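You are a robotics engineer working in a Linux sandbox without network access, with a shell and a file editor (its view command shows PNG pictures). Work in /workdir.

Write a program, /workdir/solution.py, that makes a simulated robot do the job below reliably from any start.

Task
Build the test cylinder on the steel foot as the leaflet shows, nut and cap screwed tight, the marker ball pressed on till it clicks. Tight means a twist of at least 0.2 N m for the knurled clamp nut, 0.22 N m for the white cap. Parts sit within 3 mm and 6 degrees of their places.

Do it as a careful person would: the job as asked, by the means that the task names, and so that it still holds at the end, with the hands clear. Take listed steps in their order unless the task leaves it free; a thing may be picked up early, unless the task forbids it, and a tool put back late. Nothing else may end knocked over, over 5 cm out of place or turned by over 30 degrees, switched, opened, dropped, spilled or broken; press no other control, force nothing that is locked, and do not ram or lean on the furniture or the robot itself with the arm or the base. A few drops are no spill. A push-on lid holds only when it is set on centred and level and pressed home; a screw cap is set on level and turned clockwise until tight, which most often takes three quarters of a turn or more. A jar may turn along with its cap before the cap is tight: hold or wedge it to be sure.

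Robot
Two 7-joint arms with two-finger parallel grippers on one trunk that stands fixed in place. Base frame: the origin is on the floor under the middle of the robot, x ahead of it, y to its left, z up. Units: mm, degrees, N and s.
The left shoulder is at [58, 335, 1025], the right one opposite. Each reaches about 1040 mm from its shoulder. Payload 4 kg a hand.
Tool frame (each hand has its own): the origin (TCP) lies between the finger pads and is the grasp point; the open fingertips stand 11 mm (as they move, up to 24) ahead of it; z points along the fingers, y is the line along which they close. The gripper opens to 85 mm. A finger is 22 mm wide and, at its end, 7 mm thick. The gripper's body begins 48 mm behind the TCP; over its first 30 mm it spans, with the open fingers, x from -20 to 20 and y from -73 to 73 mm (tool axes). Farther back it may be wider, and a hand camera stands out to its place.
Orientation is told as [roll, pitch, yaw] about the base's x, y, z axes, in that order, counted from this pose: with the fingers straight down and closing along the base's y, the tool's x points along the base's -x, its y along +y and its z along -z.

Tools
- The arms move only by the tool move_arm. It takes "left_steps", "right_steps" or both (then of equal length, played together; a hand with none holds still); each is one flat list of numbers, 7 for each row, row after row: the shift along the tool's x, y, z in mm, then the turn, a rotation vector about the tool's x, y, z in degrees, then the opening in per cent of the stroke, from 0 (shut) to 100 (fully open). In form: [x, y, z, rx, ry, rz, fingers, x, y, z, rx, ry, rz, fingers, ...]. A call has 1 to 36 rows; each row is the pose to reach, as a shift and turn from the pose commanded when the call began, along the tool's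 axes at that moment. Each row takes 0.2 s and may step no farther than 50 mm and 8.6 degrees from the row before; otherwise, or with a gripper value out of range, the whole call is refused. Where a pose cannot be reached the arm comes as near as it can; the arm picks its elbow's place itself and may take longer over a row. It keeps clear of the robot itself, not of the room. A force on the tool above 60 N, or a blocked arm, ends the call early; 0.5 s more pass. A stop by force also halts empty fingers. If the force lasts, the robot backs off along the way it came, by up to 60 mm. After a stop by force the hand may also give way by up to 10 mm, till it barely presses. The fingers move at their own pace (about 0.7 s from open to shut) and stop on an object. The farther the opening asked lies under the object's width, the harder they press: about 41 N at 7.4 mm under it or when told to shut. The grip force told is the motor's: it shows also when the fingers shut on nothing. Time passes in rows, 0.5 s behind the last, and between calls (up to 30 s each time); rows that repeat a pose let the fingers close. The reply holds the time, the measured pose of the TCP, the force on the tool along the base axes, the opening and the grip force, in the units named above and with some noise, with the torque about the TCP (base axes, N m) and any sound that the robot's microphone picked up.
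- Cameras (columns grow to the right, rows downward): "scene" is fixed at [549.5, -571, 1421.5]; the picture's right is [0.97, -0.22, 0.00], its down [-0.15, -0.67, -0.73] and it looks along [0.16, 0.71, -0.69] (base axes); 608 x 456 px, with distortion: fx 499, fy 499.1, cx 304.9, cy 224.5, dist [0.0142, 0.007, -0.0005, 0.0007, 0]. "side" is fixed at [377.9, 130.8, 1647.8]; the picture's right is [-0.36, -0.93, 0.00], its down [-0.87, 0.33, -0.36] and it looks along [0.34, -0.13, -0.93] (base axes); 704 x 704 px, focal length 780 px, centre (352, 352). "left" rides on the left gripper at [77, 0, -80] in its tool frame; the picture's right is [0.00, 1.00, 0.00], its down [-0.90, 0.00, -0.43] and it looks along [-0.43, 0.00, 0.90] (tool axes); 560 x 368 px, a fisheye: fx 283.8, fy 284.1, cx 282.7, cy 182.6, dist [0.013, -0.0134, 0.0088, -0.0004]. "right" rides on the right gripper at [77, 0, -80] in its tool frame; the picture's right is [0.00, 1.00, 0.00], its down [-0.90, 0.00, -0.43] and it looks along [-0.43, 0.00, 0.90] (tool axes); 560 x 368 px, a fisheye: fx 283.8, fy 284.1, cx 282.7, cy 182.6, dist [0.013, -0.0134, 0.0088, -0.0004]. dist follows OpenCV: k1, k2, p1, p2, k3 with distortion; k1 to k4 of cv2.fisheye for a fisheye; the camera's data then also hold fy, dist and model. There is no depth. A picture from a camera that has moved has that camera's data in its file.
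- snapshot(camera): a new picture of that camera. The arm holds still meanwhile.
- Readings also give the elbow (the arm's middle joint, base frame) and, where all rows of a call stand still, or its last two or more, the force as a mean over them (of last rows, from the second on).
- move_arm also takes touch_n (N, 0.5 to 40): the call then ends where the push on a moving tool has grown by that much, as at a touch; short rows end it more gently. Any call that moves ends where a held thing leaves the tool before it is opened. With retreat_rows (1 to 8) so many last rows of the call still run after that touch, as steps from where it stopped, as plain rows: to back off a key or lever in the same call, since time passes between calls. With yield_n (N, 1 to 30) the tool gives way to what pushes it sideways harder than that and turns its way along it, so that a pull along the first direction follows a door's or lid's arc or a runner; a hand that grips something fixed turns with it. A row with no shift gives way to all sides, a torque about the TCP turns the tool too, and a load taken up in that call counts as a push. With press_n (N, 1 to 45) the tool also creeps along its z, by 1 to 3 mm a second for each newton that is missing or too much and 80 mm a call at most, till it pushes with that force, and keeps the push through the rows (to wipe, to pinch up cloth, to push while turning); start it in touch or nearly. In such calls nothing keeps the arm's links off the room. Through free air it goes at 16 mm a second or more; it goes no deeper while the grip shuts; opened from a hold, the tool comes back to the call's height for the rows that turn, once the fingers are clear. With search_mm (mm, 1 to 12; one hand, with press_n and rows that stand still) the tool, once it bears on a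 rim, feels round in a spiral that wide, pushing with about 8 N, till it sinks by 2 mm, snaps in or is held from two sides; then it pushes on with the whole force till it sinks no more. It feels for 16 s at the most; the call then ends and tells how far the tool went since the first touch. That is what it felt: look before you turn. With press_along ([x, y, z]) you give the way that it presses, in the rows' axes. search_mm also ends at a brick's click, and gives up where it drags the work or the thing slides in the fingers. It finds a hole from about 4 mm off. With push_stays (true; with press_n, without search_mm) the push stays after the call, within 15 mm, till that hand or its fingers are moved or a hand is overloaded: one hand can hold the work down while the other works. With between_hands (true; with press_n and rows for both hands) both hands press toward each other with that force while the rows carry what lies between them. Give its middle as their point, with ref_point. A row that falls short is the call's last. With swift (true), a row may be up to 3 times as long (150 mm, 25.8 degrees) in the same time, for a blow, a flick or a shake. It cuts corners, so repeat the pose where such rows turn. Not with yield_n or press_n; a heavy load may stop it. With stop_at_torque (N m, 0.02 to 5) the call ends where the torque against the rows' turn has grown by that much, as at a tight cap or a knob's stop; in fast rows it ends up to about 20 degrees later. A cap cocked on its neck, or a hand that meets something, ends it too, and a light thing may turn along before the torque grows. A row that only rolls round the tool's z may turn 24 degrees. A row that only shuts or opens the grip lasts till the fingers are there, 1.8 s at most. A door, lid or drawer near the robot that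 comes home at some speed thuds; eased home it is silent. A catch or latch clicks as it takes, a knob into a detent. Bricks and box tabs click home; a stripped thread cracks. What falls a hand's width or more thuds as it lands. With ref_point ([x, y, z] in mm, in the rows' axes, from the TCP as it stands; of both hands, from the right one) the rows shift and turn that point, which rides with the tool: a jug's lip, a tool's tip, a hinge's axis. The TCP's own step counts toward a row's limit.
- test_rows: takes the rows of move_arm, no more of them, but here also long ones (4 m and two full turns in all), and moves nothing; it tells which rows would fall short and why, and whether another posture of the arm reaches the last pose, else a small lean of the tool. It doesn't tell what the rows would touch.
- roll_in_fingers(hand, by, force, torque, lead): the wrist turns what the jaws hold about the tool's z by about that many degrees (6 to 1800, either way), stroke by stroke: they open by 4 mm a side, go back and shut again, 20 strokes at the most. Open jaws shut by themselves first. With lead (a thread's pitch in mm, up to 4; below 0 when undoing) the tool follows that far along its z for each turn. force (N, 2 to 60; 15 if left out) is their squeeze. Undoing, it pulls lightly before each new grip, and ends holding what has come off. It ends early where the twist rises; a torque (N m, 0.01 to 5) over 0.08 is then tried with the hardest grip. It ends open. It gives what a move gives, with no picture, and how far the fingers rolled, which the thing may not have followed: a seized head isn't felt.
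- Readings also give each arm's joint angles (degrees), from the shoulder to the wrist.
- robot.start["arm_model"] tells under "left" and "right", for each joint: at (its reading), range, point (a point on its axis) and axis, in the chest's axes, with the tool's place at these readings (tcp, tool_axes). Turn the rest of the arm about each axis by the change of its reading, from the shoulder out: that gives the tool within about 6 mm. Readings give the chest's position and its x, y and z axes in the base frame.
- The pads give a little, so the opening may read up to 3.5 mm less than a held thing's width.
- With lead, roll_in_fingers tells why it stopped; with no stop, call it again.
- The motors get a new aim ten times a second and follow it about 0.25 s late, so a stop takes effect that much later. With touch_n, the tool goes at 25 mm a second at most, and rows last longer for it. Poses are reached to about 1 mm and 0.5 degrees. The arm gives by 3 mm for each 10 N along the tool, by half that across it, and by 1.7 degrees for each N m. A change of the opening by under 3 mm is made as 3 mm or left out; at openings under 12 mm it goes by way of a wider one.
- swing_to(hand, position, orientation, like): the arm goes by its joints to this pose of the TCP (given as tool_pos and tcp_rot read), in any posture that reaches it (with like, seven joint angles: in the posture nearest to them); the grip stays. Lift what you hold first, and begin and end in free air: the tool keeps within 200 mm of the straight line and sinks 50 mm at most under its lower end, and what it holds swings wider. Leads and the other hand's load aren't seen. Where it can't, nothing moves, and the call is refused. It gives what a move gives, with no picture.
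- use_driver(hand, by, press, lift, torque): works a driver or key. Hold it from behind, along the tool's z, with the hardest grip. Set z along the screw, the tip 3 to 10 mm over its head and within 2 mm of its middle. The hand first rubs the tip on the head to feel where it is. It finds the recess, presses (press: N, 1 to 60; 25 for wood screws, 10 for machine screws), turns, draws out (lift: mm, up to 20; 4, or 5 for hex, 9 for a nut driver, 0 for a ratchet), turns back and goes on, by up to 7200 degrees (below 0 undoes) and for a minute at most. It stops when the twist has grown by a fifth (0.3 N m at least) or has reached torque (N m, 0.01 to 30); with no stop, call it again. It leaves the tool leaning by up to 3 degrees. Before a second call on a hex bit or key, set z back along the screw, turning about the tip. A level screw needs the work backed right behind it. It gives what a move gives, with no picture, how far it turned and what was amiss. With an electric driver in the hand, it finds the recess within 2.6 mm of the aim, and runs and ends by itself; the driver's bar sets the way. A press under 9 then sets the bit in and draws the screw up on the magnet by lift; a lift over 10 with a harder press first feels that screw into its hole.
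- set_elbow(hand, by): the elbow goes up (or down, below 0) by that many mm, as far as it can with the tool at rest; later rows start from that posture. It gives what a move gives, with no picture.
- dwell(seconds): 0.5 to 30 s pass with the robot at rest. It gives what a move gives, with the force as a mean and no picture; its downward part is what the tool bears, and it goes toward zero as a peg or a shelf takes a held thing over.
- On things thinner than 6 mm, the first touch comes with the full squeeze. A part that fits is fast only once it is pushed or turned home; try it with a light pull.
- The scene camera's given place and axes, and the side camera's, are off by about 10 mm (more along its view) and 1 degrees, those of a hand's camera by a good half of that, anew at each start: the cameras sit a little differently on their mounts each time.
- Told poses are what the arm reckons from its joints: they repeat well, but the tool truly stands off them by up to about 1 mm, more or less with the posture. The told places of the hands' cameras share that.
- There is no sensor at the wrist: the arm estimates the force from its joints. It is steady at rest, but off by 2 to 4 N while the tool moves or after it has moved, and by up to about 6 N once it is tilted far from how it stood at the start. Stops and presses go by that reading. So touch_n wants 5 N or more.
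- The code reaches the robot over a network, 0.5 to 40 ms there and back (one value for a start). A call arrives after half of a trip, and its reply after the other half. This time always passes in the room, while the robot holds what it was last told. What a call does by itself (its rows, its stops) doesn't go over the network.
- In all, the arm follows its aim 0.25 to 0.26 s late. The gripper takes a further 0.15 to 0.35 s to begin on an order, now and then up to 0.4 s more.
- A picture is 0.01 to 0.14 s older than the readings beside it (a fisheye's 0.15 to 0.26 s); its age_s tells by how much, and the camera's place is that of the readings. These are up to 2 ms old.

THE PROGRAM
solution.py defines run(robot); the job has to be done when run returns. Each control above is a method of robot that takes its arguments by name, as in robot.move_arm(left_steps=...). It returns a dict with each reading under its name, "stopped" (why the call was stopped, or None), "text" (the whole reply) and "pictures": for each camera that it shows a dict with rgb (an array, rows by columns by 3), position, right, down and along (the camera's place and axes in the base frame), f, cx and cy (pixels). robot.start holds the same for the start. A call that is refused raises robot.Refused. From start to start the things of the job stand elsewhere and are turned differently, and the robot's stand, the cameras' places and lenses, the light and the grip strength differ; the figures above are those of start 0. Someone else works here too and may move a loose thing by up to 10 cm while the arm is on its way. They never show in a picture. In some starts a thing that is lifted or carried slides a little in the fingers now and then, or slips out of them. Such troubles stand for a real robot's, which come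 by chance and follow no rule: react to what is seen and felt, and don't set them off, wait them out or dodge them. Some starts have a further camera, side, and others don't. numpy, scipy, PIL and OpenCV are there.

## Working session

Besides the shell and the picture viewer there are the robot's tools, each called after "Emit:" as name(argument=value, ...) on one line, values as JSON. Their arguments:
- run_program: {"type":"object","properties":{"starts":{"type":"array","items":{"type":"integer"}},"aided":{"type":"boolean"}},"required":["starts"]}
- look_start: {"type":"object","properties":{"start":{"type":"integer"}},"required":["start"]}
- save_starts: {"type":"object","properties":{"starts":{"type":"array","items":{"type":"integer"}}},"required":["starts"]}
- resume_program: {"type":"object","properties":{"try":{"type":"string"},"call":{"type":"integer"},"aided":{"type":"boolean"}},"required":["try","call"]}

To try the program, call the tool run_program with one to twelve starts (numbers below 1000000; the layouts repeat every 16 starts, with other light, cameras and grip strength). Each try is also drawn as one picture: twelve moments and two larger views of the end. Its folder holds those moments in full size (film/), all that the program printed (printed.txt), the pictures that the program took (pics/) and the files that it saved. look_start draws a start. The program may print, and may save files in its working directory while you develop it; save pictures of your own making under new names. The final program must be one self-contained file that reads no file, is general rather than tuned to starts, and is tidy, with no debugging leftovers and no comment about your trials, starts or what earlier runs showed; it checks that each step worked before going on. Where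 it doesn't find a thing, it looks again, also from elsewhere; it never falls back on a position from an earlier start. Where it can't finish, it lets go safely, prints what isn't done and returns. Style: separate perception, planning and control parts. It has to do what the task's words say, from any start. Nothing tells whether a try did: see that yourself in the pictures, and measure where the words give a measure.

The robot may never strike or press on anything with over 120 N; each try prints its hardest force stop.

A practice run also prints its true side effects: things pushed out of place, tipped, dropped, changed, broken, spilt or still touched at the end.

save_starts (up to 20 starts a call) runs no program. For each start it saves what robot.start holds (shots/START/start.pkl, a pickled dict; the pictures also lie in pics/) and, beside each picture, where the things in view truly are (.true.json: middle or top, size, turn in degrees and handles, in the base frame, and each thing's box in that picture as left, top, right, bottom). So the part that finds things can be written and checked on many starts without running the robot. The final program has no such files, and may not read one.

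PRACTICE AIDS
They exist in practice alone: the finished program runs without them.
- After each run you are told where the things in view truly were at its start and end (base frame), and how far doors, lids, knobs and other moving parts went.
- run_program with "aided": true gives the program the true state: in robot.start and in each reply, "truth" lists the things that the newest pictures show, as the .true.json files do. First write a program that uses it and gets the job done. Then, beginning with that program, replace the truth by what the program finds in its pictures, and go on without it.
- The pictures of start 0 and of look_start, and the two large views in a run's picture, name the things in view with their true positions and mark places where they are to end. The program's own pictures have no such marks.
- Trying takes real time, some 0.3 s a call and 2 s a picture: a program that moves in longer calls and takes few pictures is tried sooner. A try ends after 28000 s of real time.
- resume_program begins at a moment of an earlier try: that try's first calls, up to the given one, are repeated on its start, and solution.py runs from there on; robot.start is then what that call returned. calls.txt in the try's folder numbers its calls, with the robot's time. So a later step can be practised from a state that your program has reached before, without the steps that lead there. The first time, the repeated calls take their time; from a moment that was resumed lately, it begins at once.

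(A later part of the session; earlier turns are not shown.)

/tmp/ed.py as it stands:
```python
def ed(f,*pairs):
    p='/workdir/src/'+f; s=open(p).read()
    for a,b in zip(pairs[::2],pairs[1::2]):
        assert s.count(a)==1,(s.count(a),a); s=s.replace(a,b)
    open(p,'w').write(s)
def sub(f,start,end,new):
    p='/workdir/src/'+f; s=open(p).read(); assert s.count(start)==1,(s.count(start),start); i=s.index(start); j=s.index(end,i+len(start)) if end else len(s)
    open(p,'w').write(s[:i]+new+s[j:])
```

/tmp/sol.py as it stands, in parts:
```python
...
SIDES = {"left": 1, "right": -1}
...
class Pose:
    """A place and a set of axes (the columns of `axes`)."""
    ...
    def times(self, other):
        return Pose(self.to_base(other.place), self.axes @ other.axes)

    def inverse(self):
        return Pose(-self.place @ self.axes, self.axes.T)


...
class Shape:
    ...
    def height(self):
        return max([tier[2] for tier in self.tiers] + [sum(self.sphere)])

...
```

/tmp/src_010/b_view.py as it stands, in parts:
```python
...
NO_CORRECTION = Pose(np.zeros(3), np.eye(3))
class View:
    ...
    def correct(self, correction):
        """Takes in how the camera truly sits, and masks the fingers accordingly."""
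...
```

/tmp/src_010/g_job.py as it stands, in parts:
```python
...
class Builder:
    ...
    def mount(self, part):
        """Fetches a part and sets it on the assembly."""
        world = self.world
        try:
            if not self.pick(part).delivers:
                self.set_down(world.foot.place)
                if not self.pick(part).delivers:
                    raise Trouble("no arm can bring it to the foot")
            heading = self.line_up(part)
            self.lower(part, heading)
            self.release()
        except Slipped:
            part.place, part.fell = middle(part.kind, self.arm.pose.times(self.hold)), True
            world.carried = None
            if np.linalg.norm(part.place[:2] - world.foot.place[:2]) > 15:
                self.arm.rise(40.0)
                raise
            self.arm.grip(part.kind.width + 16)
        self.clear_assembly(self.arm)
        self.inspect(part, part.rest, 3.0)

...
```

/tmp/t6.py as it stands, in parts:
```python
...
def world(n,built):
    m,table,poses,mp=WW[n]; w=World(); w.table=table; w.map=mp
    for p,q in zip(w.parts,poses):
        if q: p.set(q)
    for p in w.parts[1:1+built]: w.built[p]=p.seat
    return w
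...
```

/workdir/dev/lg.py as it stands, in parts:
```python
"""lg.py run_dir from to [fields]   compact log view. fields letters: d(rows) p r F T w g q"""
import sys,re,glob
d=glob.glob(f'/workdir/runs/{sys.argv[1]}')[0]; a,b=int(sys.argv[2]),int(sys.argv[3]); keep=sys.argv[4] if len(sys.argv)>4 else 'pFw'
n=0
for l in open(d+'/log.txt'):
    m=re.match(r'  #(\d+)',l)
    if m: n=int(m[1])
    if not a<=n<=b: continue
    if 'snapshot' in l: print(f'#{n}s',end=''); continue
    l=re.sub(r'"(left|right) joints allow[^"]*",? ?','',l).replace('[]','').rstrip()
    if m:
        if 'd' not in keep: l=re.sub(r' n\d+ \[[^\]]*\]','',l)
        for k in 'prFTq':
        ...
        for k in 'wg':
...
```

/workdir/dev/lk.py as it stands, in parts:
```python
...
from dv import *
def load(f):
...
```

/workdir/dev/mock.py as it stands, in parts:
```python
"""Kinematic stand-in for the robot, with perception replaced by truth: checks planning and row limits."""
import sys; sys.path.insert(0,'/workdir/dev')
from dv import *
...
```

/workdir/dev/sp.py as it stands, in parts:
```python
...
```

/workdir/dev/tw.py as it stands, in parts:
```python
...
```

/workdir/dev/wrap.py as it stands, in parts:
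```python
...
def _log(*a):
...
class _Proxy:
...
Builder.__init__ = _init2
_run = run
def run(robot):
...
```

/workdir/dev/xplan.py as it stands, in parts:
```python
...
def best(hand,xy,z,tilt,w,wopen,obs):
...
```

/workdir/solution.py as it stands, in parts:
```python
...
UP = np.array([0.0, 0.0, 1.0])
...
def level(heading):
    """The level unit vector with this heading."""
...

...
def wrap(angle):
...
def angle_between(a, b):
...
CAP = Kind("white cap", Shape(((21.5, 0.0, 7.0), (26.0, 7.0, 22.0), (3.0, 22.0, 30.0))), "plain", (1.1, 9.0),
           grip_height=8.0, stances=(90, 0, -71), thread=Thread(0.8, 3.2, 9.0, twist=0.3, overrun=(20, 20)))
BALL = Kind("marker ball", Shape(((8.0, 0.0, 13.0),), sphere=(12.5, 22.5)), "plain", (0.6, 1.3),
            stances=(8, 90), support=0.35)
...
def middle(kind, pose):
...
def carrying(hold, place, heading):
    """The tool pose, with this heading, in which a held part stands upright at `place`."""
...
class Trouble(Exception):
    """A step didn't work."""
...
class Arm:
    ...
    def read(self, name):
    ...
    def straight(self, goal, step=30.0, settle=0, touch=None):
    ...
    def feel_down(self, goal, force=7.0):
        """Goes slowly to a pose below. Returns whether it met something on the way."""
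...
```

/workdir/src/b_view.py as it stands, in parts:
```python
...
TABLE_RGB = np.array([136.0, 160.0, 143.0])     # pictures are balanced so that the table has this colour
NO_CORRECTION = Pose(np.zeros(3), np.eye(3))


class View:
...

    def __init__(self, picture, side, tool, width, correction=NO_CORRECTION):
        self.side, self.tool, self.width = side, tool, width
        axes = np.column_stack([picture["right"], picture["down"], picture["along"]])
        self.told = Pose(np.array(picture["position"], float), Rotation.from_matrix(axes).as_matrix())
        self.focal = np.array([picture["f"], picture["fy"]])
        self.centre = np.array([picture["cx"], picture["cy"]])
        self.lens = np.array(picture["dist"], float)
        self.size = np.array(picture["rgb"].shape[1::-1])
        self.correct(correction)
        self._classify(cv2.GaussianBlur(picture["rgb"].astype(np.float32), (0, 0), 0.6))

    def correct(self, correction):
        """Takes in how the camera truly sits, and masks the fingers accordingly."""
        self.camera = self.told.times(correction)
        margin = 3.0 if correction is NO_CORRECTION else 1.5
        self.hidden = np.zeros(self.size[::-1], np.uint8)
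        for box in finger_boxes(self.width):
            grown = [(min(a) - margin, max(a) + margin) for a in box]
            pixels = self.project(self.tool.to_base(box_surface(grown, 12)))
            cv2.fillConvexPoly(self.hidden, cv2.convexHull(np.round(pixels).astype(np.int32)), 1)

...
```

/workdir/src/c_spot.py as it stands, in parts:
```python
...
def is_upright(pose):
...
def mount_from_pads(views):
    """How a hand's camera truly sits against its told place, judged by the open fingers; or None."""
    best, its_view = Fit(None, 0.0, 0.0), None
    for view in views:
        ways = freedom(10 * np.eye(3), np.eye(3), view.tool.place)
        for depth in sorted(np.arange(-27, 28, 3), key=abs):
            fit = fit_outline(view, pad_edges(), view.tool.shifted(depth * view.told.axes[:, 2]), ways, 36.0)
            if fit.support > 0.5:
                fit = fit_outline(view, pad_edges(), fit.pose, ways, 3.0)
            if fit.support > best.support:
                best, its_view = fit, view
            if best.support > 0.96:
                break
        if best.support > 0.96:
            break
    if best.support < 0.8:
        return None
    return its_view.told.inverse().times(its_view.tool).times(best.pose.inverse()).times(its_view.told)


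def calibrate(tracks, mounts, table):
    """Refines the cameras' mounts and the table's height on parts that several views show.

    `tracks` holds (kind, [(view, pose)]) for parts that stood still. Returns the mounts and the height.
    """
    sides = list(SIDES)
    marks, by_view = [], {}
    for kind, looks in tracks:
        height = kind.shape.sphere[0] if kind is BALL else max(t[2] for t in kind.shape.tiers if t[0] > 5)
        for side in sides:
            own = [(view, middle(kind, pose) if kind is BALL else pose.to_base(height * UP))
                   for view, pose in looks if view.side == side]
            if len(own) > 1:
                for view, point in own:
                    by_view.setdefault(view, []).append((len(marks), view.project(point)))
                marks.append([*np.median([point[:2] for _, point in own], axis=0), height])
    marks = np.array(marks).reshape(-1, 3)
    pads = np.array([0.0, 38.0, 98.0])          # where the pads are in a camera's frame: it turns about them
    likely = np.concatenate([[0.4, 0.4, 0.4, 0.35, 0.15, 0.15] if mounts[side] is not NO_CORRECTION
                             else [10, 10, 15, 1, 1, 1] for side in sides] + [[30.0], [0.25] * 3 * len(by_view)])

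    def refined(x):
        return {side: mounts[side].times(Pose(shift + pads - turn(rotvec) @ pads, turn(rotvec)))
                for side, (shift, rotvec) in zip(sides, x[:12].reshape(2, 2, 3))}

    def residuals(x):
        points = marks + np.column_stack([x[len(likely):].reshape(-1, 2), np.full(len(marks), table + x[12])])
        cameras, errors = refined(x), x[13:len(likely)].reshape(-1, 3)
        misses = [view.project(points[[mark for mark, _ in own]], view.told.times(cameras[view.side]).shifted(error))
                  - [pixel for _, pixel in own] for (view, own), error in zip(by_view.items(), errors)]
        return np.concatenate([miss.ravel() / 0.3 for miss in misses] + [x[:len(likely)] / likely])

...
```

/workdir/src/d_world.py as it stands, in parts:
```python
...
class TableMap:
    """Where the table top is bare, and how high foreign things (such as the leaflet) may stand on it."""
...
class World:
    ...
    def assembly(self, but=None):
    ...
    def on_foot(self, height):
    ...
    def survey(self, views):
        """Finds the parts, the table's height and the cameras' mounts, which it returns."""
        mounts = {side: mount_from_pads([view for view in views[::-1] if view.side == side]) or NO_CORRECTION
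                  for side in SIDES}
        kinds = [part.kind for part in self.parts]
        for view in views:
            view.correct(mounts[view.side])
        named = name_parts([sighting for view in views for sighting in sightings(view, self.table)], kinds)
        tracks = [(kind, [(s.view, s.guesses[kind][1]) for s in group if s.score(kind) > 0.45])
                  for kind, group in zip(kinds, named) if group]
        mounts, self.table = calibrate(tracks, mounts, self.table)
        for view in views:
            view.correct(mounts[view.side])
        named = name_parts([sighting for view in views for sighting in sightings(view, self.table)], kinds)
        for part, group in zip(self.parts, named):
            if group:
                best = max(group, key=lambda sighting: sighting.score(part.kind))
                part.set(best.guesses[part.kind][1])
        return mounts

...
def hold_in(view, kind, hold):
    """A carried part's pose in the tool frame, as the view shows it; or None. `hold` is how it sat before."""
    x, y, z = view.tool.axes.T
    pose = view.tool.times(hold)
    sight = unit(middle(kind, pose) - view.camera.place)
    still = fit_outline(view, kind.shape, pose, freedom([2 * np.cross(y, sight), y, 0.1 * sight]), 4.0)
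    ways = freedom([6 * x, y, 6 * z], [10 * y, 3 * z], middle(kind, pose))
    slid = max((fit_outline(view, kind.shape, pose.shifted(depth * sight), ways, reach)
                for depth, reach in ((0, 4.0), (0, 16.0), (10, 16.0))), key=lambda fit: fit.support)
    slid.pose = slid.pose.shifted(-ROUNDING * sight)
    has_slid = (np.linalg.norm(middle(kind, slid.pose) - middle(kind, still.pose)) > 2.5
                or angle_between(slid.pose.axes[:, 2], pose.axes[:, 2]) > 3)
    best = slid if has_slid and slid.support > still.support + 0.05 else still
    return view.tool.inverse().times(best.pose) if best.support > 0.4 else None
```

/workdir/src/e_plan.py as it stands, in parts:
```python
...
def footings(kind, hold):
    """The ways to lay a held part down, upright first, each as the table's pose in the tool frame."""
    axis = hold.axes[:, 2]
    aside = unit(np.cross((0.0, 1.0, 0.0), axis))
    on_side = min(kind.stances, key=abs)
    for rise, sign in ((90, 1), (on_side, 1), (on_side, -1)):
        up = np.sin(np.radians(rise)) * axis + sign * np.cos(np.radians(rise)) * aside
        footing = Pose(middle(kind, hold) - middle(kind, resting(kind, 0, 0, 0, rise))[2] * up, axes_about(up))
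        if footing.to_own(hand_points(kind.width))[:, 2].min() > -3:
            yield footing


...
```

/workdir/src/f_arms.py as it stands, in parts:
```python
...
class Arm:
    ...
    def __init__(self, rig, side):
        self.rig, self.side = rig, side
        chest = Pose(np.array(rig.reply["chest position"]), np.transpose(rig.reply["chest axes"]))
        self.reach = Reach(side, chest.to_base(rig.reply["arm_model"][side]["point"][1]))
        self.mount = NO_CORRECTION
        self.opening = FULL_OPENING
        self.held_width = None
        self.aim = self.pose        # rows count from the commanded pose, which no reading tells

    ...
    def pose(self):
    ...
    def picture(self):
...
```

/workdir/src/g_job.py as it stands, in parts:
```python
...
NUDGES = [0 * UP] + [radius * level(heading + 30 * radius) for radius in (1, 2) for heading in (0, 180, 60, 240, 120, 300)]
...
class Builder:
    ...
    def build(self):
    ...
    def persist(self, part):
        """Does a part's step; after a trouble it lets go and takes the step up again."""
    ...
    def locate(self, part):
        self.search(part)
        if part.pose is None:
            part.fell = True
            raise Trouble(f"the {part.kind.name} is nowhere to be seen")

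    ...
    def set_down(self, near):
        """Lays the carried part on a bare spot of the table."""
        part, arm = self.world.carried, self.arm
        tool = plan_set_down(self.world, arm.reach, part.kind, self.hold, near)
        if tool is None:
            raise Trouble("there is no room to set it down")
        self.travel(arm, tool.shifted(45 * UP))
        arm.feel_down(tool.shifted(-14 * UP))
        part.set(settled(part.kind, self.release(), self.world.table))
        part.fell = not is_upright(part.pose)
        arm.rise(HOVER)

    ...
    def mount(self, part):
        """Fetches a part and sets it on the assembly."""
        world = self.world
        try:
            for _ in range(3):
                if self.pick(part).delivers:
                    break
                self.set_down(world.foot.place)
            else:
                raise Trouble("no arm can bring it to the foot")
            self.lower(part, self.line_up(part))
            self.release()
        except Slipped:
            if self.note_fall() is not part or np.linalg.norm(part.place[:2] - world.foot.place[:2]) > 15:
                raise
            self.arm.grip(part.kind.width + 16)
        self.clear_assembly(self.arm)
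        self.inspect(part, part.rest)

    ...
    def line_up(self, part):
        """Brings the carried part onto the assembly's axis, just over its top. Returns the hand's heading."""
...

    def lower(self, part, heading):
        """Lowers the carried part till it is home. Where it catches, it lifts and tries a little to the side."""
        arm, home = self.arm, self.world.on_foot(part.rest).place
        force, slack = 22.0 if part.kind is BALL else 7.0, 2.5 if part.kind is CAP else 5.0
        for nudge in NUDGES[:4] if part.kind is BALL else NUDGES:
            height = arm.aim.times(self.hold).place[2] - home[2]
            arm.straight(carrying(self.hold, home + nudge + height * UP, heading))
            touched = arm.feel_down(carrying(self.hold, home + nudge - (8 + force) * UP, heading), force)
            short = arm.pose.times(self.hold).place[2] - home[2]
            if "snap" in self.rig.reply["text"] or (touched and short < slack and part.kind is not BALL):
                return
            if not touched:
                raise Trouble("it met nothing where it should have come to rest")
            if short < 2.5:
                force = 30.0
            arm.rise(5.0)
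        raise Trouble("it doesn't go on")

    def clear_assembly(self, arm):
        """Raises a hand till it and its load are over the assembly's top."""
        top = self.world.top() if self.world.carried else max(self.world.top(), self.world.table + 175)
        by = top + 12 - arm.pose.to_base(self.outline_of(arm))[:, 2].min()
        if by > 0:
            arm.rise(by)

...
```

```bash
cd /workdir && cp -r src /tmp/src_014 && cat > /tmp/e.py <<'E'
import sys; sys.path.insert(0,'/workdir/dev')
from ed import *
ed('b_view.py','NO_CORRECTION = Pose(np.zeros(3), np.eye(3))\n','',
'width, correction=NO_CORRECTION):','width, mount=None):',
'''        self.told = Pose(np.array(picture["position"], float), Rotation.from_matrix(axes).as_matrix())
''','''        told = Pose(np.array(picture["position"], float), Rotation.from_matrix(axes).as_matrix())
        self.told_mount = tool.inverse().times(told)
''','self.correct(correction)','self.set_mount(mount)',
'''    def correct(self, correction):
        """Takes in how the camera truly sits, and masks the fingers accordingly."""
        self.camera = self.told.times(correction)
        margin = 3.0 if correction is NO_CORRECTION else 1.5
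''','''    def set_mount(self, mount):
        """Takes in the camera's true pose in the tool frame, if that is known, and masks the fingers."""
        self.camera = self.tool.times(mount or self.told_mount)
        margin = 1.5 if mount else 3.0
''')
ed('c_spot.py','"""How a hand\'s camera truly sits against its told place, judged by the open fingers; or None."""','"""A camera\'s true pose in the tool frame, judged by the open fingers; or None."""',
'view.told.axes[:, 2]','view.camera.axes[:, 2]',
'''    if best.support < 0.8:
        return None
    return its_view.told.inverse().times(its_view.tool).times(best.pose.inverse()).times(its_view.told)
''','''    return best.pose.inverse().times(its_view.camera) if best.support > 0.8 else None
''','def calibrate(tracks, mounts, table):','def calibrate(tracks, mounts, table, sure):',
'''    `tracks` holds (kind, [(view, pose)]) for parts that stood still. Returns the mounts and the height.
''','''    `tracks` holds (kind, [(view, pose)]) for parts that stood still; `sure` holds the sides whose mount
    the pads have told. Returns the mounts and the height.
''','if mounts[side] is not NO_CORRECTION','if side in sure','view.told.times(cameras[view.side])','view.tool.times(cameras[view.side])')
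ed('d_world.py','''        mounts = {side: mount_from_pads([view for view in views[::-1] if view.side == side]) or NO_CORRECTION
                  for side in SIDES}
        kinds = [part.kind for part in self.parts]
        for view in views:
            view.correct(mounts[view.side])
''','''        own = {side: [view for view in views[::-1] if view.side == side] for side in SIDES}
        by_pads = {side: mount_from_pads(own[side]) for side in SIDES}
        mounts = {side: by_pads[side] or own[side][0].told_mount for side in SIDES}
        kinds = [part.kind for part in self.parts]
        for view in views:
            view.set_mount(mounts[view.side])
''','''calibrate(tracks, mounts, self.table)
        for view in views:
            view.correct(mounts[view.side])''','''calibrate(tracks, mounts, self.table, [side for side in SIDES if by_pads[side]])
        for view in views:
            view.set_mount(mounts[view.side])''')
ed('f_arms.py','self.mount = NO_CORRECTION','self.mount = None           # the camera\'s pose in the tool frame, once it is calibrated')
ed('e_plan.py','''upright first, each''','''as it was laid out first, each''','''    on_side = min(kind.stances, key=abs)
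    for rise, sign in ((90, 1), (on_side, 1), (on_side, -1)):
''','''    for rise, sign in ((rise, sign) for rise in kind.stances[:2] for sign in (1, -1)[:1 if rise == 90 else 2]):
''')
ed('g_job.py','        part.fell = not is_upright(part.pose)\n','        part.fell = True\n')
E
python3 /tmp/e.py; grep -n "told\|NO_CORR\|correct(" src/*.py dev/*.py | grep -v "^dev/e[0-9]"; cat dev/mock.py
```

```text
src/b_view.py:14:        told = Pose(np.array(picture["position"], float), Rotation.from_matrix(axes).as_matrix())
src/b_view.py:15:        self.told_mount = tool.inverse().times(told)
src/b_view.py:25:        self.camera = self.tool.times(mount or self.told_mount)
src/c_spot.py:218:    the pads have told. Returns the mounts and the height.
src/d_world.py:97:        mounts = {side: by_pads[side] or own[side][0].told_mount for side in SIDES}
dev/dv.py:11:def mkview(h,p,w=85,corr=NO_CORRECTION):
"""Kinematic stand-in for the robot, with perception replaced by truth: checks planning and row limits."""
import sys; sys.path.insert(0,'/workdir/dev')
from dv import *
import time,io,contextlib
WW=pickle.load(open('/tmp/W.pkl','rb'))
class Refused(Exception): pass
class Mock:
    Refused=Refused
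    def __init__(s,n):
        s.start=pickle.load(open(f'/workdir/shots/{n}/start.pkl','rb')); s.r=dict(s.start); s.t=0; s.n=n; s.calls=0; s.mingap=999; s.minreach=999
        s.P={h:Pose(np.array(s.start[h+'_tool_pos']),Rotation.from_euler('xyz',s.start[h+'_tcp_rot'],degrees=True).as_matrix()@np.diag([-1.,1,-1])) for h in SIDES}
        s.wind={h:SIDES[h]*s.start[h+'_joint angles'][6] for h in SIDES}; s.b=None; s.turn=0; s.maxwind=0
    def snapshot(s,camera): return {'pictures':{camera:None}}
    def roll_in_fingers(s,**k): s.r=dict(s.r); s.r['stopped']='rose to the torque'; s.t+=20; return s.r
    def swing_to(s,**k): print('SWING'); return s.r
    def move_arm(s,touch_n=None,**k):
        s.r=r=dict(s.r); r['stopped']=None; r['text']=''; s.calls+=1; w=s.b.world; dt=0
        for h in SIDES:
            if h+'_steps' not in k: continue
            rows=np.array(k[h+'_steps']).reshape(-1,7); assert 1<=len(rows)<=36; prev=np.zeros(7); P0=s.P[h]; arm=s.b.rig.arms[h]; t=0
            for row in rows:
                d=row-prev; roll=not np.any(row[[0,1,3,4]])
                assert np.linalg.norm(d[:3])<=50 and np.linalg.norm(d[3:6])<=(24.01 if roll else 8.6) and 0<=row[6]<=100.001,(row,prev)
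                P=P0.times(Pose(row[:3],turn(row[3:6]))); t+=max(.2,np.linalg.norm(d[3:6])/65)
                s.wind[h]-=wrap(facing(P.axes)-facing(s.P[h].axes))-(arm.reach.bearing(P.place)-arm.reach.bearing(s.P[h].place)); s.P[h]=P; prev=row
                if w.map is not None:
                    s.minreach=min(s.minreach,arm.reach.margin(P)); s.maxwind=max(s.maxwind,abs(s.wind[h]))
                    if np.linalg.norm(d[:3])>10: s.mingap=min(s.mingap,Obstacles(w).gap(P.to_base(hand_points(round(r[h+'_width'])))))
                if touch_n and w.carried:
                    q=P.times(s.b.hold).place; on=np.linalg.norm(q[:2]-w.foot.place[:2])<5; z=w.table+(w.carried.rest if on else 0)
                    if q[2]<z: s.P[h]=P.shifted((z-q[2])*UP); r['stopped']='as was asked'; r['text']='snap' if w.carried.kind is BALL else ''; break
                if roll and row[6]*.85<r[h+'_width']-1 and abs(d[5])>0: s.turn+=d[5]
            dt=max(dt,t); op=rows[-1,6]*.85; P=s.P[h]; wd=op
            for p in w.parts:
                if p is w.carried and arm is s.b.arm: wd=max(wd,p.kind.width)
                elif p in w.built:
                    if p.kind.thread and abs(P.place[2]-w.table-w.built[p]-30)<8 and np.linalg.norm(P.place[:2]-w.foot.place[:2])<3: wd=max(wd,p.kind.width)
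                elif p.pose is not None and p is not w.carried and np.linalg.norm(P.place[:2]-p.place[:2])<30 and P.place[2]<w.table+p.kind.grip_height+45: wd=max(wd,p.kind.width)
            r[h+'_width']=wd; r[h+'_tool_pos']=P.place; r[h+'_tcp_rot']=Rotation.from_matrix(P.axes@np.diag([-1.,1,-1])).as_euler('xyz',degrees=True)
            r[h+'_gripper_force']=35; r[h+'_joint angles']=[0,30,0,0,0,0,SIDES[h]*s.wind[h]]
            r[h+'_torque']=[0,0,.7 if op<wd-1 and arm is s.b.arm and s.turn>(2100 if wd<30 else 3800) else 0]
        s.t+=dt+.5; return r
def play(n,jig=None):
    m=Mock(n); mounts,table,poses,mp=WW[n]; T=truth(n)
    def survey_(w,views):
        w.table=table
        for p,q in zip(w.parts,poses):
            q=q or standing(*[t for t in T if t['name']==p.kind.name][0]['centre'][:2],table)
            p.set(q)
        if jig: jig(w)
        return mounts
    def observe(w,view,in_hand=()):
        for p in [w.foot]+w.loose():
            if p.pose is not None: p.seen_in=view
    sol.World.survey=survey_; sol.World.observe=observe; sol.World.sight_past=lambda *a:None
    sol.World.find_on_foot=lambda w,v,p:w.on_foot(w.built[p]); sol.hold_in=lambda v,k,h:h; sol.Arm.look=lambda a:object()
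    sol.TableMap=lambda *a:mp
    log=[]; G=sol.plan_grasp
    def pg(w,r,p,f):
        g=G(w,r,p,f)
        if g:
            t=p.pose.times(g.grip); log.append('%s%d/%d%s'%(g.side[0],angle_between(t.axes[:,2],-UP),Obstacles(w,but=p).gap(t.to_base(hand_points(g.opening))),'' if g.delivers else '!'))
        return g
    sol.plan_grasp=pg; B=sol.Builder
    def mk(robot): m.b=B(robot); return m.b
    sol.Builder=mk; t0=time.time(); out=io.StringIO()
    try:
        with contextlib.redirect_stdout(out): sol.run(m)
    finally: sol.Builder=B; sol.plan_grasp=G
    print(n,'sim %.0f calls %d cpu %.0f gap %.0f reach %.0f wind %.0f'%(m.t,m.calls,time.time()-t0,m.mingap,m.minreach,m.maxwind),' '.join(log),[l for l in out.getvalue().split('\n') if l and 'tightened' not in l and 'is built' not in l][:3])
if __name__=='__main__':
    for n in map(int,sys.argv[1:]) if sys.argv[1:] else range(16): play(n)
```

```bash
cd /workdir && for s in 1 2 5 11; do grep -h "roll_in_fingers" runs/014_start$s/log.txt | sed -E 's/\| [lr] n0 \[\] p[^T]*T/T/g; s/q\[[^]]*\]//g; s/.hand.: //; s/.by.: 360, //' | cut -c1-420; done; python3 dev/lg.py 014_start1 186 218 dwg | grep -v '^>' | cut -c1-150 | head -24
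```

```text
  #191 t=327.3 roll_in_fingers{'left', 'torque': 0.21, 'lead': 1.25} T[0.28,0.03,-0.04] w38.8 g0.1  T[-0.09,-0.11,0.08] w51.5 g26.6  STOP<the twist at the wrist rose to the torque asked for> ['fingers rolled: 144.0', 'strokes: 3', 'stopped: the twist at the wrist rose to the torque asked for']
  #292 t=557.2 roll_in_fingers{'left', 'torque': 0.3, 'lead': 0.8} T[0.29,-0.13,0.04] w64.8 g0.1  T[-0.15,-0.52,-0.06] w51.5 g26.6  STOP<the twist at the wrist rose to the torque asked for> ['fingers rolled: 63.0', 'strokes: 3', 'stopped: the twist at the wrist rose to the torque asked for']
  #230 t=383.3 roll_in_fingers{'left', 'torque': 0.21, 'lead': 1.25} T[-0.1,0.11,0.08] w38.4 g0.1  T[0.26,-0.12,0.04] w51.6 g29.7  STOP<the twist at the wrist rose to the torque asked for> ['fingers rolled: 105.0', 'strokes: 3', 'stopped: the twist at the wrist rose to the torque asked for']
  #332 t=628.8 roll_in_fingers{'left', 'torque': 0.3, 'lead': 0.8} T[-0.22,0.08,0.12] w64.4 g0.1  T[0.19,-0.11,0.04] w51.6 g29.6  STOP<the twist at the wrist rose to the torque asked for> ['fingers rolled: 63.0', 'strokes: 3', 'stopped: the twist at the wrist rose to the torque asked for']
  #195 t=320.6 roll_in_fingers{'left', 'torque': 0.21, 'lead': 1.25} T[0.23,0.02,-0.19] w38.4 g0.0  T[-0.03,0.09,-0.29] w51.6 g32.0  STOP<the twist at the wrist rose to the torque asked for> ['fingers rolled: 120.0', 'strokes: 3', 'stopped: the twist at the wrist rose to the torque asked for']
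  #300 t=542.6 roll_in_fingers{'left', 'torque': 0.3, 'lead': 0.8} T[0.14,0.23,0.08] w64.3 g0.0  T[-0.01,-0.06,-0.19] w51.6 g31.4  STOP<the twist at the wrist rose to the torque asked for> ['fingers rolled: 53.0', 'strokes: 3', 'stopped: the twist at the wrist rose to the torque asked for']
  #191 t=330.0 roll_in_fingers{'right', 'torque': 0.21, 'lead': 1.25} T[0.07,0.29,0.34] w51.6 g35.3  T[0.09,0.37,-0.17] w38.7 g0.0  STOP<the twist at the wrist rose to the torque asked for> ['fingers rolled: 120.0', 'strokes: 3', 'stopped: the twist at the wrist rose to the torque asked for']
  #282 t=543.6 roll_in_fingers{'right', 'torque': 0.3, 'lead': 0.8} T[-0.08,0.31,0.25] w51.6 g34.7  T[-0.16,0.22,-0.09] w64.5 g0.0  STOP<the twist at the wrist rose to the torque asked for> ['fingers rolled: 53.0', 'strokes: 3', 'stopped: the twist at the wrist rose to the torque asked for']
#186 t=288.9 | l n1 [0. 0. 0. 0. 0. 0. 41.2] w34.7 g0.1 | r n0 w51.5 g26.6
#187 t=293.5 | l n11 [0. 0. 0. 0. 0. -257.8 41.2] w34.7 g0.1 | r n0 w51.5 g26.6
#188 t=294.6 | l n1 [0. 0. 0. 0. 0. 0. 0.] w26.0 g26.5 | r n0 w51.5 g27.1
#189 t=299.1 | l n11 [0. 0. 0.9 0. 0. 255.3 0. ] w26.0 g27.0 | r n0 w51.5 g27.1
#190 t=300.2 | l n1 [0. 0. 0. 0. 0. 0. 41.2] w34.7 g0.0 | r n0 w51.5 g26.9
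#191 t=327.3 roll_in_fingers{'hand': 'left', 'by': 360, 'torque': 0.21, 'lead': 1.25} | l n0 w38.8 g0.1 | r n0 w51.5 g26.6 STOP<the twist at the wrist
#192 t=330.4 | l n8 [0. 0. 0. 0. 0. -174.2 45.6] w38.8 g0.1 | r n0 w51.5 g27.0
#193 t=331.7 | l n1 [0. 0. 0. 0. 0. 0. 0.] w26.0 g27.0 | r n0 w51.5 g26.3
#194 t=338.9 | l n30 [0. 0. 0. 0. 0. 236.5 0. ] w26.0 g26.9 | r n0 w51.5 g26.5
#195 t=340.8 | l n1 [0. 0. 0. 0. 0. 0. 41.2] w34.7 g0.0 | r n0 w51.5 g26.8
#196 t=345.4 | l n11 [0. 0. 0. 0. 0. -248.3 41.2] w34.7 g0.0 | r n0 w51.5 g26.5
#197 t=346.6 | l n1 [0. 0. 0. 0. 0. 0. 0.] w26.0 g26.9 | r n0 w51.5 g26.3
#198 t=353.1 | l n30 [0. 0. 0. 0. 0. 236.5 0. ] w25.7 g26.5 | r n0 w51.5 g26.8
#199 t=354.2 | l n1 [0. 0. 0. 0. 0. 0. 41.2] w34.7 g0.1 | r n0 w51.5 g26.5
#200 t=358.6 | l n10 [0. 0. 0. 0. 0. -237.6 41.2] w34.7 g0.0 | r n0 w51.5 g26.7
#201 t=360.0 | l n1 [0. 0. 0. 0. 0. 0. 0.] w26.0 g27.0 | r n0 w51.5 g26.6
#202 t=366.5 | l n30 [0. 0. 0. 0. 0. 236.5 0. ] w25.7 g25.9 | r n0 w51.5 g26.8
#203 t=367.6 | l n1 [0. 0. 0. 0. 0. 0. 41.2] w35.6 g0.0 | r n0 w51.5 g26.3
#204 t=372.2 | l n10 [0. 0. 0. 0. 0. -237.3 41.2] w35.6 g0.0 | r n0 w51.5 g27.3
#205 t=373.3 | l n1 [0. 0. 0. 0. 0. 0. 0.] w25.7 g26.9 | r n0 w51.5 g26.5
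#206 t=379.8 | l n30 [0. 0. 0. 0. 0. 236.5 0. ] w26.0 g26.9 | r n0 w51.5 g27.1
#207 t=380.9 | l n1 [0. 0. 0. 0. 0. 0. 41.2] w35.6 g0.0 | r n0 w51.5 g26.4
#208 t=385.4 | l n10 [0. 0. 0. 0. 0. -236.9 41.2] w35.6 g0.0 | r n0 w51.5 g27.0
#209 t=386.5 | l n1 [0. 0. 0. 0. 0. 0. 0.] w25.7 g26.7 | r n0 w51.5 g26.6
```

```bash
cd /workdir && python3 dev/lg.py 014_start1 289 297 dT | grep -v '^>' | cut -c1-170;  python3 dev/lg.py 014_start5 297 305 dT | grep -v '^>' | cut -c1-170; python3 dev/lg.py 014_start2 329 337 dT | grep -v '^>' | cut -c1-170
```

```text
#289 t=528.8 | l n1 [0. 0. 0. 0. 0. 0. 0.] T[0.02,0.16,-0.01] | r n0 T[-0.34,-0.44,-0.15]
#290 t=532.8 | l n10 [0. 0. 0.5 0. 0. 230. 0. ] T[0.16,-0.03,0.06] | r n0 T[-0.23,-0.29,-0.02]
#291 t=533.9 | l n1 [0. 0. 0. 0. 0. 0. 71.8] T[-0.15,0.19,0.1] | r n0 T[-0.31,-0.28,0.02]
#292 t=557.2 roll_in_fingers{'hand': 'left', 'by': 360, 'torque': 0.3, 'lead': 0.8} | l n0 T[0.29,-0.13,0.04] | r n0 T[-0.15,-0.52,-0.06] STOP<the twist at the wrist rose
#293 t=558.1 | l n2 [0. 0. 0. 0. 0. -28.9 76.2] T[0.1,-0.07,0.16] | r n0 T[-0.15,-0.5,-0.07]
#294 t=559.9 | l n1 [0. 0. 0. 0. 0. 0. 0.] T[0.2,0.06,0.04] | r n0 T[-0.16,-0.69,-0.11]
#295 t=561.0 | l n3 [0. 0. 0. 0. 0. 20. 0.] T[0.04,0.15,0.55] | r n0 T[-0.2,-0.44,-0.57]
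#296 t=562.1 | l n1 [0. 0. 0. 0. 0. 0. 71.8] T[0.09,0.1,0.09] | r n0 T[-0.08,-0.49,-0.14]
#297 t=562.8 | l n1 [0. 0. 0. 0. 0. -15.4 71.8] T[-0.1,0.06,0.0] | r n0 T[-0.1,-0.46,-0.14]
#297 t=512.9 | l n1 [0. 0. 0. 0. 0. 0. 0.] T[-0.07,0.0,-0.05] | r n0 T[0.09,-0.04,-0.11]
#298 t=517.4 | l n10 [0. 0. 0.5 0. 0. 230. 0. ] T[0.26,0.21,0.06] | r n0 T[-0.07,-0.14,-0.38]
#299 t=518.5 | l n1 [0. 0. 0. 0. 0. 0. 71.8] T[0.07,0.08,0.04] | r n0 T[-0.04,0.03,-0.21]
#300 t=542.6 roll_in_fingers{'hand': 'left', 'by': 360, 'torque': 0.3, 'lead': 0.8} | l n0 T[0.14,0.23,0.08] | r n0 T[-0.01,-0.06,-0.19] STOP<the twist at the wrist rose 
#301 t=543.7 | l n2 [0. 0. 0. 0. 0. -28.7 75.6] T[0.04,0.36,-0.09] | r n0 T[-0.02,-0.06,-0.21]
#302 t=545.3 | l n1 [0. 0. 0. 0. 0. 0. 0.] T[0.07,0.27,-0.17] | r n0 T[0.13,-0.21,-0.17]
#303 t=546.4 | l n3 [0. 0. 0. 0. 0. 20. 0.] T[0.2,-0.09,0.78] | r n0 T[-0.04,0.14,-0.69]
#304 t=547.5 | l n1 [0. 0. 0. 0. 0. 0. 71.8] T[0.1,-0.07,0.12] | r n0 T[0.08,0.01,-0.25]
#305 t=548.4 | l n1 [0. 0. 0. 0. 0. -14.6 71.8] T[0.17,-0.16,0.18] | r n0 T[0.11,0.02,-0.22]
#329 t=600.2 | l n1 [0. 0. 0. 0. 0. 0. 0.] T[-0.11,0.21,0.05] | r n0 T[0.21,0.03,0.02]
#330 t=604.2 | l n10 [0. 0. 0.5 0. 0. 230. 0. ] T[-0.14,-0.09,0.16] | r n0 T[0.4,-0.01,-0.05]
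#331 t=605.2 | l n1 [0. 0. 0. 0. 0. 0. 71.8] T[-0.01,-0.16,0.05] | r n0 T[0.32,-0.18,-0.04]
#332 t=628.8 roll_in_fingers{'hand': 'left', 'by': 360, 'torque': 0.3, 'lead': 0.8} | l n0 T[-0.22,0.08,0.12] | r n0 T[0.19,-0.11,0.04] STOP<the twist at the wrist rose t
#333 t=629.8 | l n2 [0. 0. 0. 0. 0. -35.1 75.8] T[-0.28,-0.01,0.2] | r n0 T[0.13,-0.09,0.01]
#334 t=631.6 | l n1 [0. 0. 0. 0. 0. 0. 0.] T[-0.28,0.08,0.28] | r n0 T[0.19,-0.15,-0.07]
#335 t=632.8 | l n3 [0. 0. 0. 0. 0. 20. 0.] T[-0.39,0.23,0.58] | r n0 T[0.14,-0.12,-0.3]
#336 t=633.9 | l n1 [0. 0. 0. 0. 0. 0. 71.8] T[-0.28,0.0,0.22] | r n0 T[0.0,-0.04,0.21]
#337 t=634.7 | l n1 [0. 0. 0. 0. 0. -16.3 71.8] T[0.09,-0.25,0.11] | r n0 T[0.17,-0.1,0.22]
```

```bash
cd /workdir && cat > /tmp/e.py <<'E'
import sys; sys.path.insert(0,'/workdir/dev')
from ed import *
sub('g_job.py','    def lower(self, part, heading):','    def clear_assembly','''    def lower(self, part, heading):
        """Lowers the carried part till it is home. Where it catches, it lifts and tries a little to the side."""
        arm, home = self.arm, self.world.on_foot(part.rest).place
        for nudge in NUDGES:
            height = arm.aim.times(self.hold).place[2] - home[2]
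            arm.straight(carrying(self.hold, home + nudge + height * UP, heading))
            if not arm.feel_down(carrying(self.hold, home + nudge - 15 * UP, heading)):
                raise Trouble("it met nothing where it should have come to rest")
            if arm.pose.times(self.hold).place[2] - home[2] < (2.5 if part.kind is CAP else 5.0):
                return
            arm.rise(5.0)
        raise Trouble("it doesn't go on")

    def press(self, heading):
        """Presses the ball on till it clicks. The hand gives forward under that load, so the push slants back."""
        arm, stud = self.arm, self.world.on_foot(self.world.assembly().height).place
        arm.straight(carrying(self.hold, stud + UP, heading), 4.0)
        arm.feel_down(carrying(self.hold, stud - 40 * UP - 10 * level(heading), heading), 24.0)
        if "snap" not in self.rig.reply["text"]:
            raise Trouble("it didn't click")

''')
ed('g_job.py','''            self.lower(part, self.line_up(part))
''','''            heading = self.line_up(part)
            if part.kind is BALL:
                self.press(heading)
            else:
                self.lower(part, heading)
''')
ed('d_world.py','''    has_slid = (np.linalg.norm(middle(kind, slid.pose) - middle(kind, still.pose)) > 2.5
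                or angle_between(slid.pose.axes[:, 2], pose.axes[:, 2]) > 3)
    best = slid if has_slid and slid.support > still.support + 0.05 else still
''','''    shift = middle(kind, slid.pose) - middle(kind, still.pose)
    has_slid = np.linalg.norm(shift) > 2.5 or angle_between(slid.pose.axes[:, 2], pose.axes[:, 2]) > 3
    best = slid if has_slid and shift @ sight > -1.5 and slid.support > still.support + 0.05 else still
''')
E
python3 /tmp/e.py
sed -i 's/corr=NO_CORRECTION/corr=None/' dev/dv.py
python3 - <<'E'
p='/workdir/dev/wrap.py'; s=open(p).read()
i=s.index('_run = run')
s=s[:i]+'''_P = lambda q: None if q is None else (q.place, q.axes)
_Q = lambda q: None if q is None else Pose(*q)
_persist = Builder.persist
def _persist2(b, part):
    w = b.world; r = b.rig.robot
    _pk.dump(dict(table=w.table, map=vars(w.map), parts=[(_P(q.pose), q.place, q.fell) for q in w.parts], built={w.parts.index(q): z for q, z in w.built.items()},
                  arms={h: (_P(a.mount), _P(a.aim), a.opening) for h, a in b.rig.arms.items()}, arm=b.arm and b.arm.side, index=w.parts.index(part),
                  start={k: r.start[k] for k in ('chest position', 'chest axes', 'arm_model')}), open(f'state{r.n:03d}_{w.parts.index(part)}.pkl', 'wb'))
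    _persist(b, part)
Builder.persist = _persist2
_STATE = None
def _restore(b):
    S = _STATE; w = b.world; w.table = S['table']; w.map = TableMap.__new__(TableMap); vars(w.map).update(S['map'])
    for q, (pose, place, fell) in zip(w.parts, S['parts']): q.pose, q.place, q.fell = _Q(pose), place, fell
    w.built = {w.parts[i]: z for i, z in S['built'].items()}
    for h, (m, aim, o) in S['arms'].items(): a = b.rig.arms[h]; a.mount, a.aim, a.opening = _Q(m), _Q(aim), o
    b.arm = S['arm'] and b.rig.arms[S['arm']]; b.done = w.parts[1:S['index']]
_LAST = 10
def _resume(b):
    _restore(b)
    for part in b.world.parts[_STATE['index']:_LAST + 1]:
        b.persist(part); b.done.append(part)
_run = run
def run(robot):
    global _LOG
    _LOG = open('log.txt', 'w')
    try:
        p = _Proxy(robot)
        if _STATE:
            p.start = {**robot.start, **_STATE['start']}; Builder.build = _resume
        _run(p)
    except Exception:
        _log(_tb.format_exc()); print(_tb.format_exc()[-600:])
'''
open(p,'w').write(s)
E
cat > dev/res.py <<'E'
"""res.py RUN part_index [patch.py]: builds solution.py that resumes RUN at that part; prints the call number"""
import sys,glob,base64,zlib,os
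f=glob.glob(f'/workdir/runs/{sys.argv[1]}/state*_{sys.argv[2]}.pkl')[0]
os.system('/workdir/dev/build.sh >/dev/null')
with open('/workdir/solution.py','a') as o:
    o.write('\nimport base64, zlib\n_STATE = _pk.loads(zlib.decompress(base64.b64decode(%r)))\n'%base64.b64encode(zlib.compress(open(f,'rb').read())))
    for p in sys.argv[3:]: o.write(open(p).read() if os.path.exists(p) else p+'\n')
print('resume',sys.argv[1],'call',int(os.path.basename(f)[5:8]))
E
cat >> dev/lk.py <<'E'
E
dev/build.sh; python3 dev/mock.py 0 1 2>&1 | tail -3
```

```text
1935 solution.py
0 sim 494 calls 247 cpu 3 gap 7 reach 41 wind 128 l45/23 l45/22 r45/24 r45/29 r45/65 r45/20 r45/40 l45/106 l45/33 r1/266 []
1 sim 492 calls 247 cpu 3 gap 7 reach 29 wind 128 r45/32 r45/40 r45/153 r45/85 l45/22 l45/22 l45/20 r45/388 r45/39 l1/62 []
```

Emit:
run_program(starts=[6,7,8,9], aided=true)

```text
start 6: the program ran to its end; ended at 597 s after 332 calls; force stops 0; side effects: none; picture: runs/015_start6/film.png
truly, at the start (base frame, mm): steel foot middle [586.0, -45.0, 817.0], turned 31.0 degrees; brass weight middle [676.0, 81.0, 747.0], turned 144.0 degrees; white spacer middle [753.0, -211.0, 750.0], turned 66.0 degrees; red damper middle [786.0, 62.0, 747.0], turned 165.0 degrees; blue logger middle [732.0, 149.0, 750.0], turned 9.0 degrees; black spacer middle [690.0, 304.0, 747.0], turned 154.0 degrees; brass weight middle [636.0, 143.0, 747.0], turned 95.0 degrees; wooden sleeve middle [596.0, -150.0, 808.0], turned 144.0 degrees; knurled clamp nut middle [587.0, 257.0, 747.0], turned -22.0 degrees; white cap middle [836.0, 226.0, 755.0], turned -126.0 degrees; marker ball middle [649.0, 223.0, 752.0], turned 42.0 degrees
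truly, at the end (base frame, mm): steel foot middle [587.0, -44.0, 817.0], turned 29.0 degrees; brass weight middle [587.0, -44.0, 773.0], turned 149.0 degrees; white spacer middle [588.0, -44.0, 791.0], turned 78.0 degrees; red damper middle [588.0, -44.0, 808.0], turned 140.0 degrees; blue logger middle [588.0, -44.0, 825.0], turned -35.0 degrees; black spacer middle [587.0, -44.0, 842.0], turned 126.0 degrees; brass weight middle [587.0, -44.0, 857.0], turned 52.0 degrees; wooden sleeve middle [587.0, -44.0, 826.0], turned 151.0 degrees; knurled clamp nut middle [587.0, -44.0, 872.0], turned -116.0 degrees; white cap middle [587.0, -44.0, 902.0], turned 157.0 degrees; marker ball middle [587.0, -44.0, 927.0], turned 148.0 degrees; processor module middle [595.0, -605.0, 749.0], turned -90.0 degrees; sensor board middle [580.0, -690.0, 747.0], turned -96.0 degrees
The test cylinder is built.

start 7: the program ran to its end; ended at 586 s after 343 calls; force stops 0; side effects: none; picture: runs/015_start7/film.png
truly, at the start (base frame, mm): steel foot middle [668.0, 198.0, 817.0], turned -98.0 degrees; brass weight middle [559.0, 360.0, 747.0], turned -112.0 degrees; white spacer middle [658.0, -135.0, 750.0], turned 122.0 degrees; red damper middle [693.0, -203.0, 747.0], turned -46.0 degrees; blue logger middle [554.0, 25.0, 750.0], turned -7.0 degrees; black spacer middle [758.0, 297.0, 747.0], turned -146.0 degrees; brass weight middle [664.0, 10.0, 747.0], turned 124.0 degrees; wooden sleeve middle [781.0, -101.0, 808.0], turned -134.0 degrees; knurled clamp nut middle [555.0, -57.0, 747.0], turned 166.0 degrees; white cap middle [771.0, -5.0, 755.0], turned 130.0 degrees; marker ball middle [695.0, -319.0, 752.0], turned -33.0 degrees
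truly, at the end (base frame, mm): steel foot middle [672.0, 199.0, 817.0], turned -101.0 degrees; white spacer middle [673.0, 199.0, 791.0], turned 140.0 degrees; red damper middle [673.0, 198.0, 808.0], turned -21.0 degrees; blue logger middle [673.0, 198.0, 825.0], turned -6.0 degrees; black spacer middle [673.0, 199.0, 842.0], turned -179.0 degrees; brass weight middle [672.0, 198.0, 773.0], turned 132.0 degrees; wooden sleeve middle [672.0, 199.0, 826.0], turned -111.0 degrees; knurled clamp nut middle [672.0, 199.0, 872.0], turned 142.0 degrees; white cap middle [672.0, 199.0, 902.0], turned 101.0 degrees; marker ball middle [672.0, 199.0, 927.0], turned -78.0 degrees; processor module middle [595.0, -605.0, 749.0], turned -90.0 degrees; sensor board middle [580.0, -690.0, 747.0], turned -96.0 degrees
white cap: the part slipped from the right hand
marker ball: the part slipped from the right hand
The test cylinder is built.

start 8: the program ran to its end; ended at 630 s after 369 calls; force stops 0; side effects: none; picture: runs/015_start8/film.png
truly, at the start (base frame, mm): steel foot middle [601.0, -89.0, 817.0], turned 175.0 degrees; brass weight middle [763.0, 107.0, 747.0], turned 127.0 degrees; white spacer middle [792.0, -63.0, 750.0], turned -157.0 degrees; red damper middle [716.0, 27.0, 747.0], turned 137.0 degrees; blue logger middle [597.0, 37.0, 750.0], turned 155.0 degrees; black spacer middle [732.0, 179.0, 747.0], turned -124.0 degrees; brass weight middle [541.0, -164.0, 747.0], turned -18.0 degrees; wooden sleeve middle [779.0, -170.0, 808.0], turned 79.0 degrees; knurled clamp nut middle [597.0, 117.0, 747.0], turned 128.0 degrees; white cap middle [660.0, 338.0, 755.0], turned 39.0 degrees; marker ball middle [673.0, -162.0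, 752.0], turned 63.0 degrees
truly, at the end (base frame, mm): steel foot middle [607.0, -89.0, 817.0], turned 175.0 degrees; brass weight middle [607.0, -89.0, 857.0], turned 100.0 degrees; white spacer middle [607.0, -89.0, 791.0], turned -170.0 degrees; red damper middle [607.0, -90.0, 808.0], turned 128.0 degrees; blue logger middle [607.0, -90.0, 825.0], turned 127.0 degrees; black spacer middle [607.0, -89.0, 842.0], turned -152.0 degrees; brass weight middle [607.0, -89.0, 773.0], turned -10.0 degrees; wooden sleeve middle [607.0, -89.0, 826.0], turned 77.0 degrees; knurled clamp nut middle [607.0, -89.0, 872.0], turned 85.0 degrees; white cap middle [607.0, -89.0, 902.0], turned -42.0 degrees; marker ball middle [607.0, -89.0, 927.0], turned 175.0 degrees; processor module middle [595.0, -705.0, 749.0], turned -90.0 degrees; sensor board middle [580.0, -790.0, 747.0], turned -96.0 degrees
The test cylinder is built.

start 9: the program ran to its end; ended at 621 s after 350 calls; force stops 0; side effects: none; picture: runs/015_start9/film.png
truly, at the start (base frame, mm): steel foot middle [590.0, 249.0, 817.0], turned 56.0 degrees; brass weight middle [774.0, 22.0, 747.0], turned -158.0 degrees; white spacer middle [603.0, 5.0, 750.0], turned -103.0 degrees; red damper middle [771.0, -202.0, 747.0], turned 113.0 degrees; blue logger middle [706.0, 164.0, 750.0], turned 38.0 degrees; black spacer middle [738.0, -63.0, 747.0], turned -104.0 degrees; brass weight middle [576.0, -197.0, 747.0], turned 67.0 degrees; wooden sleeve middle [850.0, -27.0, 808.0], turned 34.0 degrees; knurled clamp nut middle [700.0, 70.0, 747.0], turned -159.0 degrees; white cap middle [674.0, -33.0, 755.0], turned -21.0 degrees; marker ball middle [588.0, -76.0, 752.0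], turned 116.0 degrees
truly, at the end (base frame, mm): steel foot middle [590.0, 251.0, 817.0], turned 59.0 degrees; brass weight middle [590.0, 251.0, 773.0], turned -114.0 degrees; white spacer middle [590.0, 251.0, 791.0], turned -54.0 degrees; red damper middle [590.0, 251.0, 808.0], turned 166.0 degrees; blue logger middle [590.0, 251.0, 825.0], turned 0.0 degrees; black spacer middle [590.0, 251.0, 842.0], turned -56.0 degrees; brass weight middle [590.0, 251.0, 857.0], turned 63.0 degrees; wooden sleeve middle [589.0, 250.0, 826.0], turned 61.0 degrees; knurled clamp nut middle [590.0, 251.0, 872.0], turned 141.0 degrees; white cap middle [590.0, 251.0, 902.0], turned -45.0 degrees; marker ball middle [590.0, 251.0, 927.0], turned -139.0 degrees; processor module middle [595.0, -705.0, 749.0], turned -90.0 degrees; sensor board middle [580.0, -790.0, 747.0], turned -96.0 degrees
marker ball: it didn't click
The test cylinder is built.
```

```bash
cd /workdir; python3 dev/st.py '015*'; python3 dev/sp.py '015*'; python3 dev/tw.py '015*' | grep -v "908\|909\|917\|918" | cut -c1-70
```

```text
015_start6 grip 34.5 minq2 -1 maxq 119 nudges {'red@74': 3} | bra-0.3 whi+0.4 red-1.0 blu-1.3 bla-1.5 bra-1.2 knu+6.2 knuT-0.6 woo-0.9 whi+1.5 whiT-1.0 mar+0.7
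     #59 lost red; #324 snap; #331 swing
015_start7 grip 40.5 minq2 18 maxq 128 nudges {'red@67': 3} | bra-0.3 whi-0.0 red-2.1 blu-2.0 bla+0.3 bra-1.1 knu+5.5 knuT-1.7 woo-1.6 whi+2.4 whiT-0.7 mar+1.1
     #236  the held thing left the tool; #237 the part slipped from the right hand; #316  the held thing left the tool; #317 the part slipped from the right hand; #335 snap; #342 swing
015_start8 grip 28.7 minq2 6 maxq 116 nudges {'whi@56': 2, 'red@77': 10, 'bla@140': 3} | bra-1.1 whi+2.6 red-0.8 blu-1.4 bla-0.8 bra-1.7 knu+5.3 knuT-1.7 woo-0.2 whi+3.1 whiT-0.5 mar+0.3
     #361 snap; #368 swing
015_start9 grip 30.4 minq2 18 maxq 97 nudges {} | bra-0.6 whi-0.7 red-1.8 blu-2.4 bla-1.4 bra-2.6 knu+6.4 knuT-1.8 woo-2.5 whi+1.1 whiT-2.6 mar+0.5
     #321 it didn't click; #342 snap; #349 swing
015_start6 bra[-0.1 0.1] whi[-0.5 -0.4] red[-0.4 0.5] blu[-0.5 1.2] bla[-0.3 0.8] bra[-0.7 -0.9] knu[0. 0.6] woo[-1.1 0.8]
015_start7 bra[0.8 1. ] whi[-0.6 -0. ] red[0.8 0.4] blu[-0.  0.1] bla[-0.6 -0.2] bra[0. 0.] knu[-0.5 0.1] woo[-1.2 -0.9]
015_start8 bra[1.3 1.1] whi[ 0. -0.4] red[ 2.2 -0.6] blu[0.8 0.4] bla[-1. -0.2] bra[ 0.3 -1. ] knu[-0.2 -0.5] woo[-0.9 0.2]
015_start9 bra[-0.3 1. ] whi[0. 0.2] red[0.2 0.6] blu[0.6 0.7] bla[-0.6 1.2] bra[-0.  1.1] knu[ 0.4 -0.3] woo[-0.1 -0.6]
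32 rms before/after [1.05 1.22] max [1.8 2.7]
/workdir/runs/015_start6
   159 foot 30.0 [('nut', 880.0, 94)]
   225 foot 30.0 [('nut', 872.0, 145)]
   261 foot 30.0 [('nut', 872.0, 145), ('cap', 905.0, 183)]
   310 foot 29.0 [('nut', 872.0, 145), ('cap', 902.0, 232)]
/workdir/runs/015_start7
   153 foot -98.0 [('nut', 880.0, 84)]
   210 foot -99.0 [('nut', 872.0, 117)]
   259 foot -99.0 [('nut', 872.0, 117), ('cap', 905.0, 121)]
   268 foot -100.0 [('nut', 872.0, 117), ('cap', 905.0, 120)]
   308 foot -101.0 [('nut', 872.0, 117), ('cap', 902.0, 158)]
/workdir/runs/015_start8
   188 foot 175.0 [('nut', 880.0, 64)]
   261 foot 175.0 [('nut', 872.0, 90)]
   297 foot 175.0 [('nut', 872.0, 90), ('cap', 905.0, 174)]
   346 foot 175.0 [('nut', 872.0, 90), ('cap', 902.0, 217)]
/workdir/runs/015_start9
   145 foot 56.0 [('nut', 880.0, 231)]
   215 foot 58.0 [('nut', 872.0, 278)]
   258 foot 58.0 [('nut', 872.0, 278), ('cap', 905.0, 57)]
   307 foot 59.0 [('nut', 872.0, 278), ('cap', 902.0, 104)]
   328 foot 59.0 [('nut', 872.0, 278), ('cap', 902.0, 105)]
   346 foot 59.0 [('nut', 872.0, 278), ('cap', 902.0, 104)]
```

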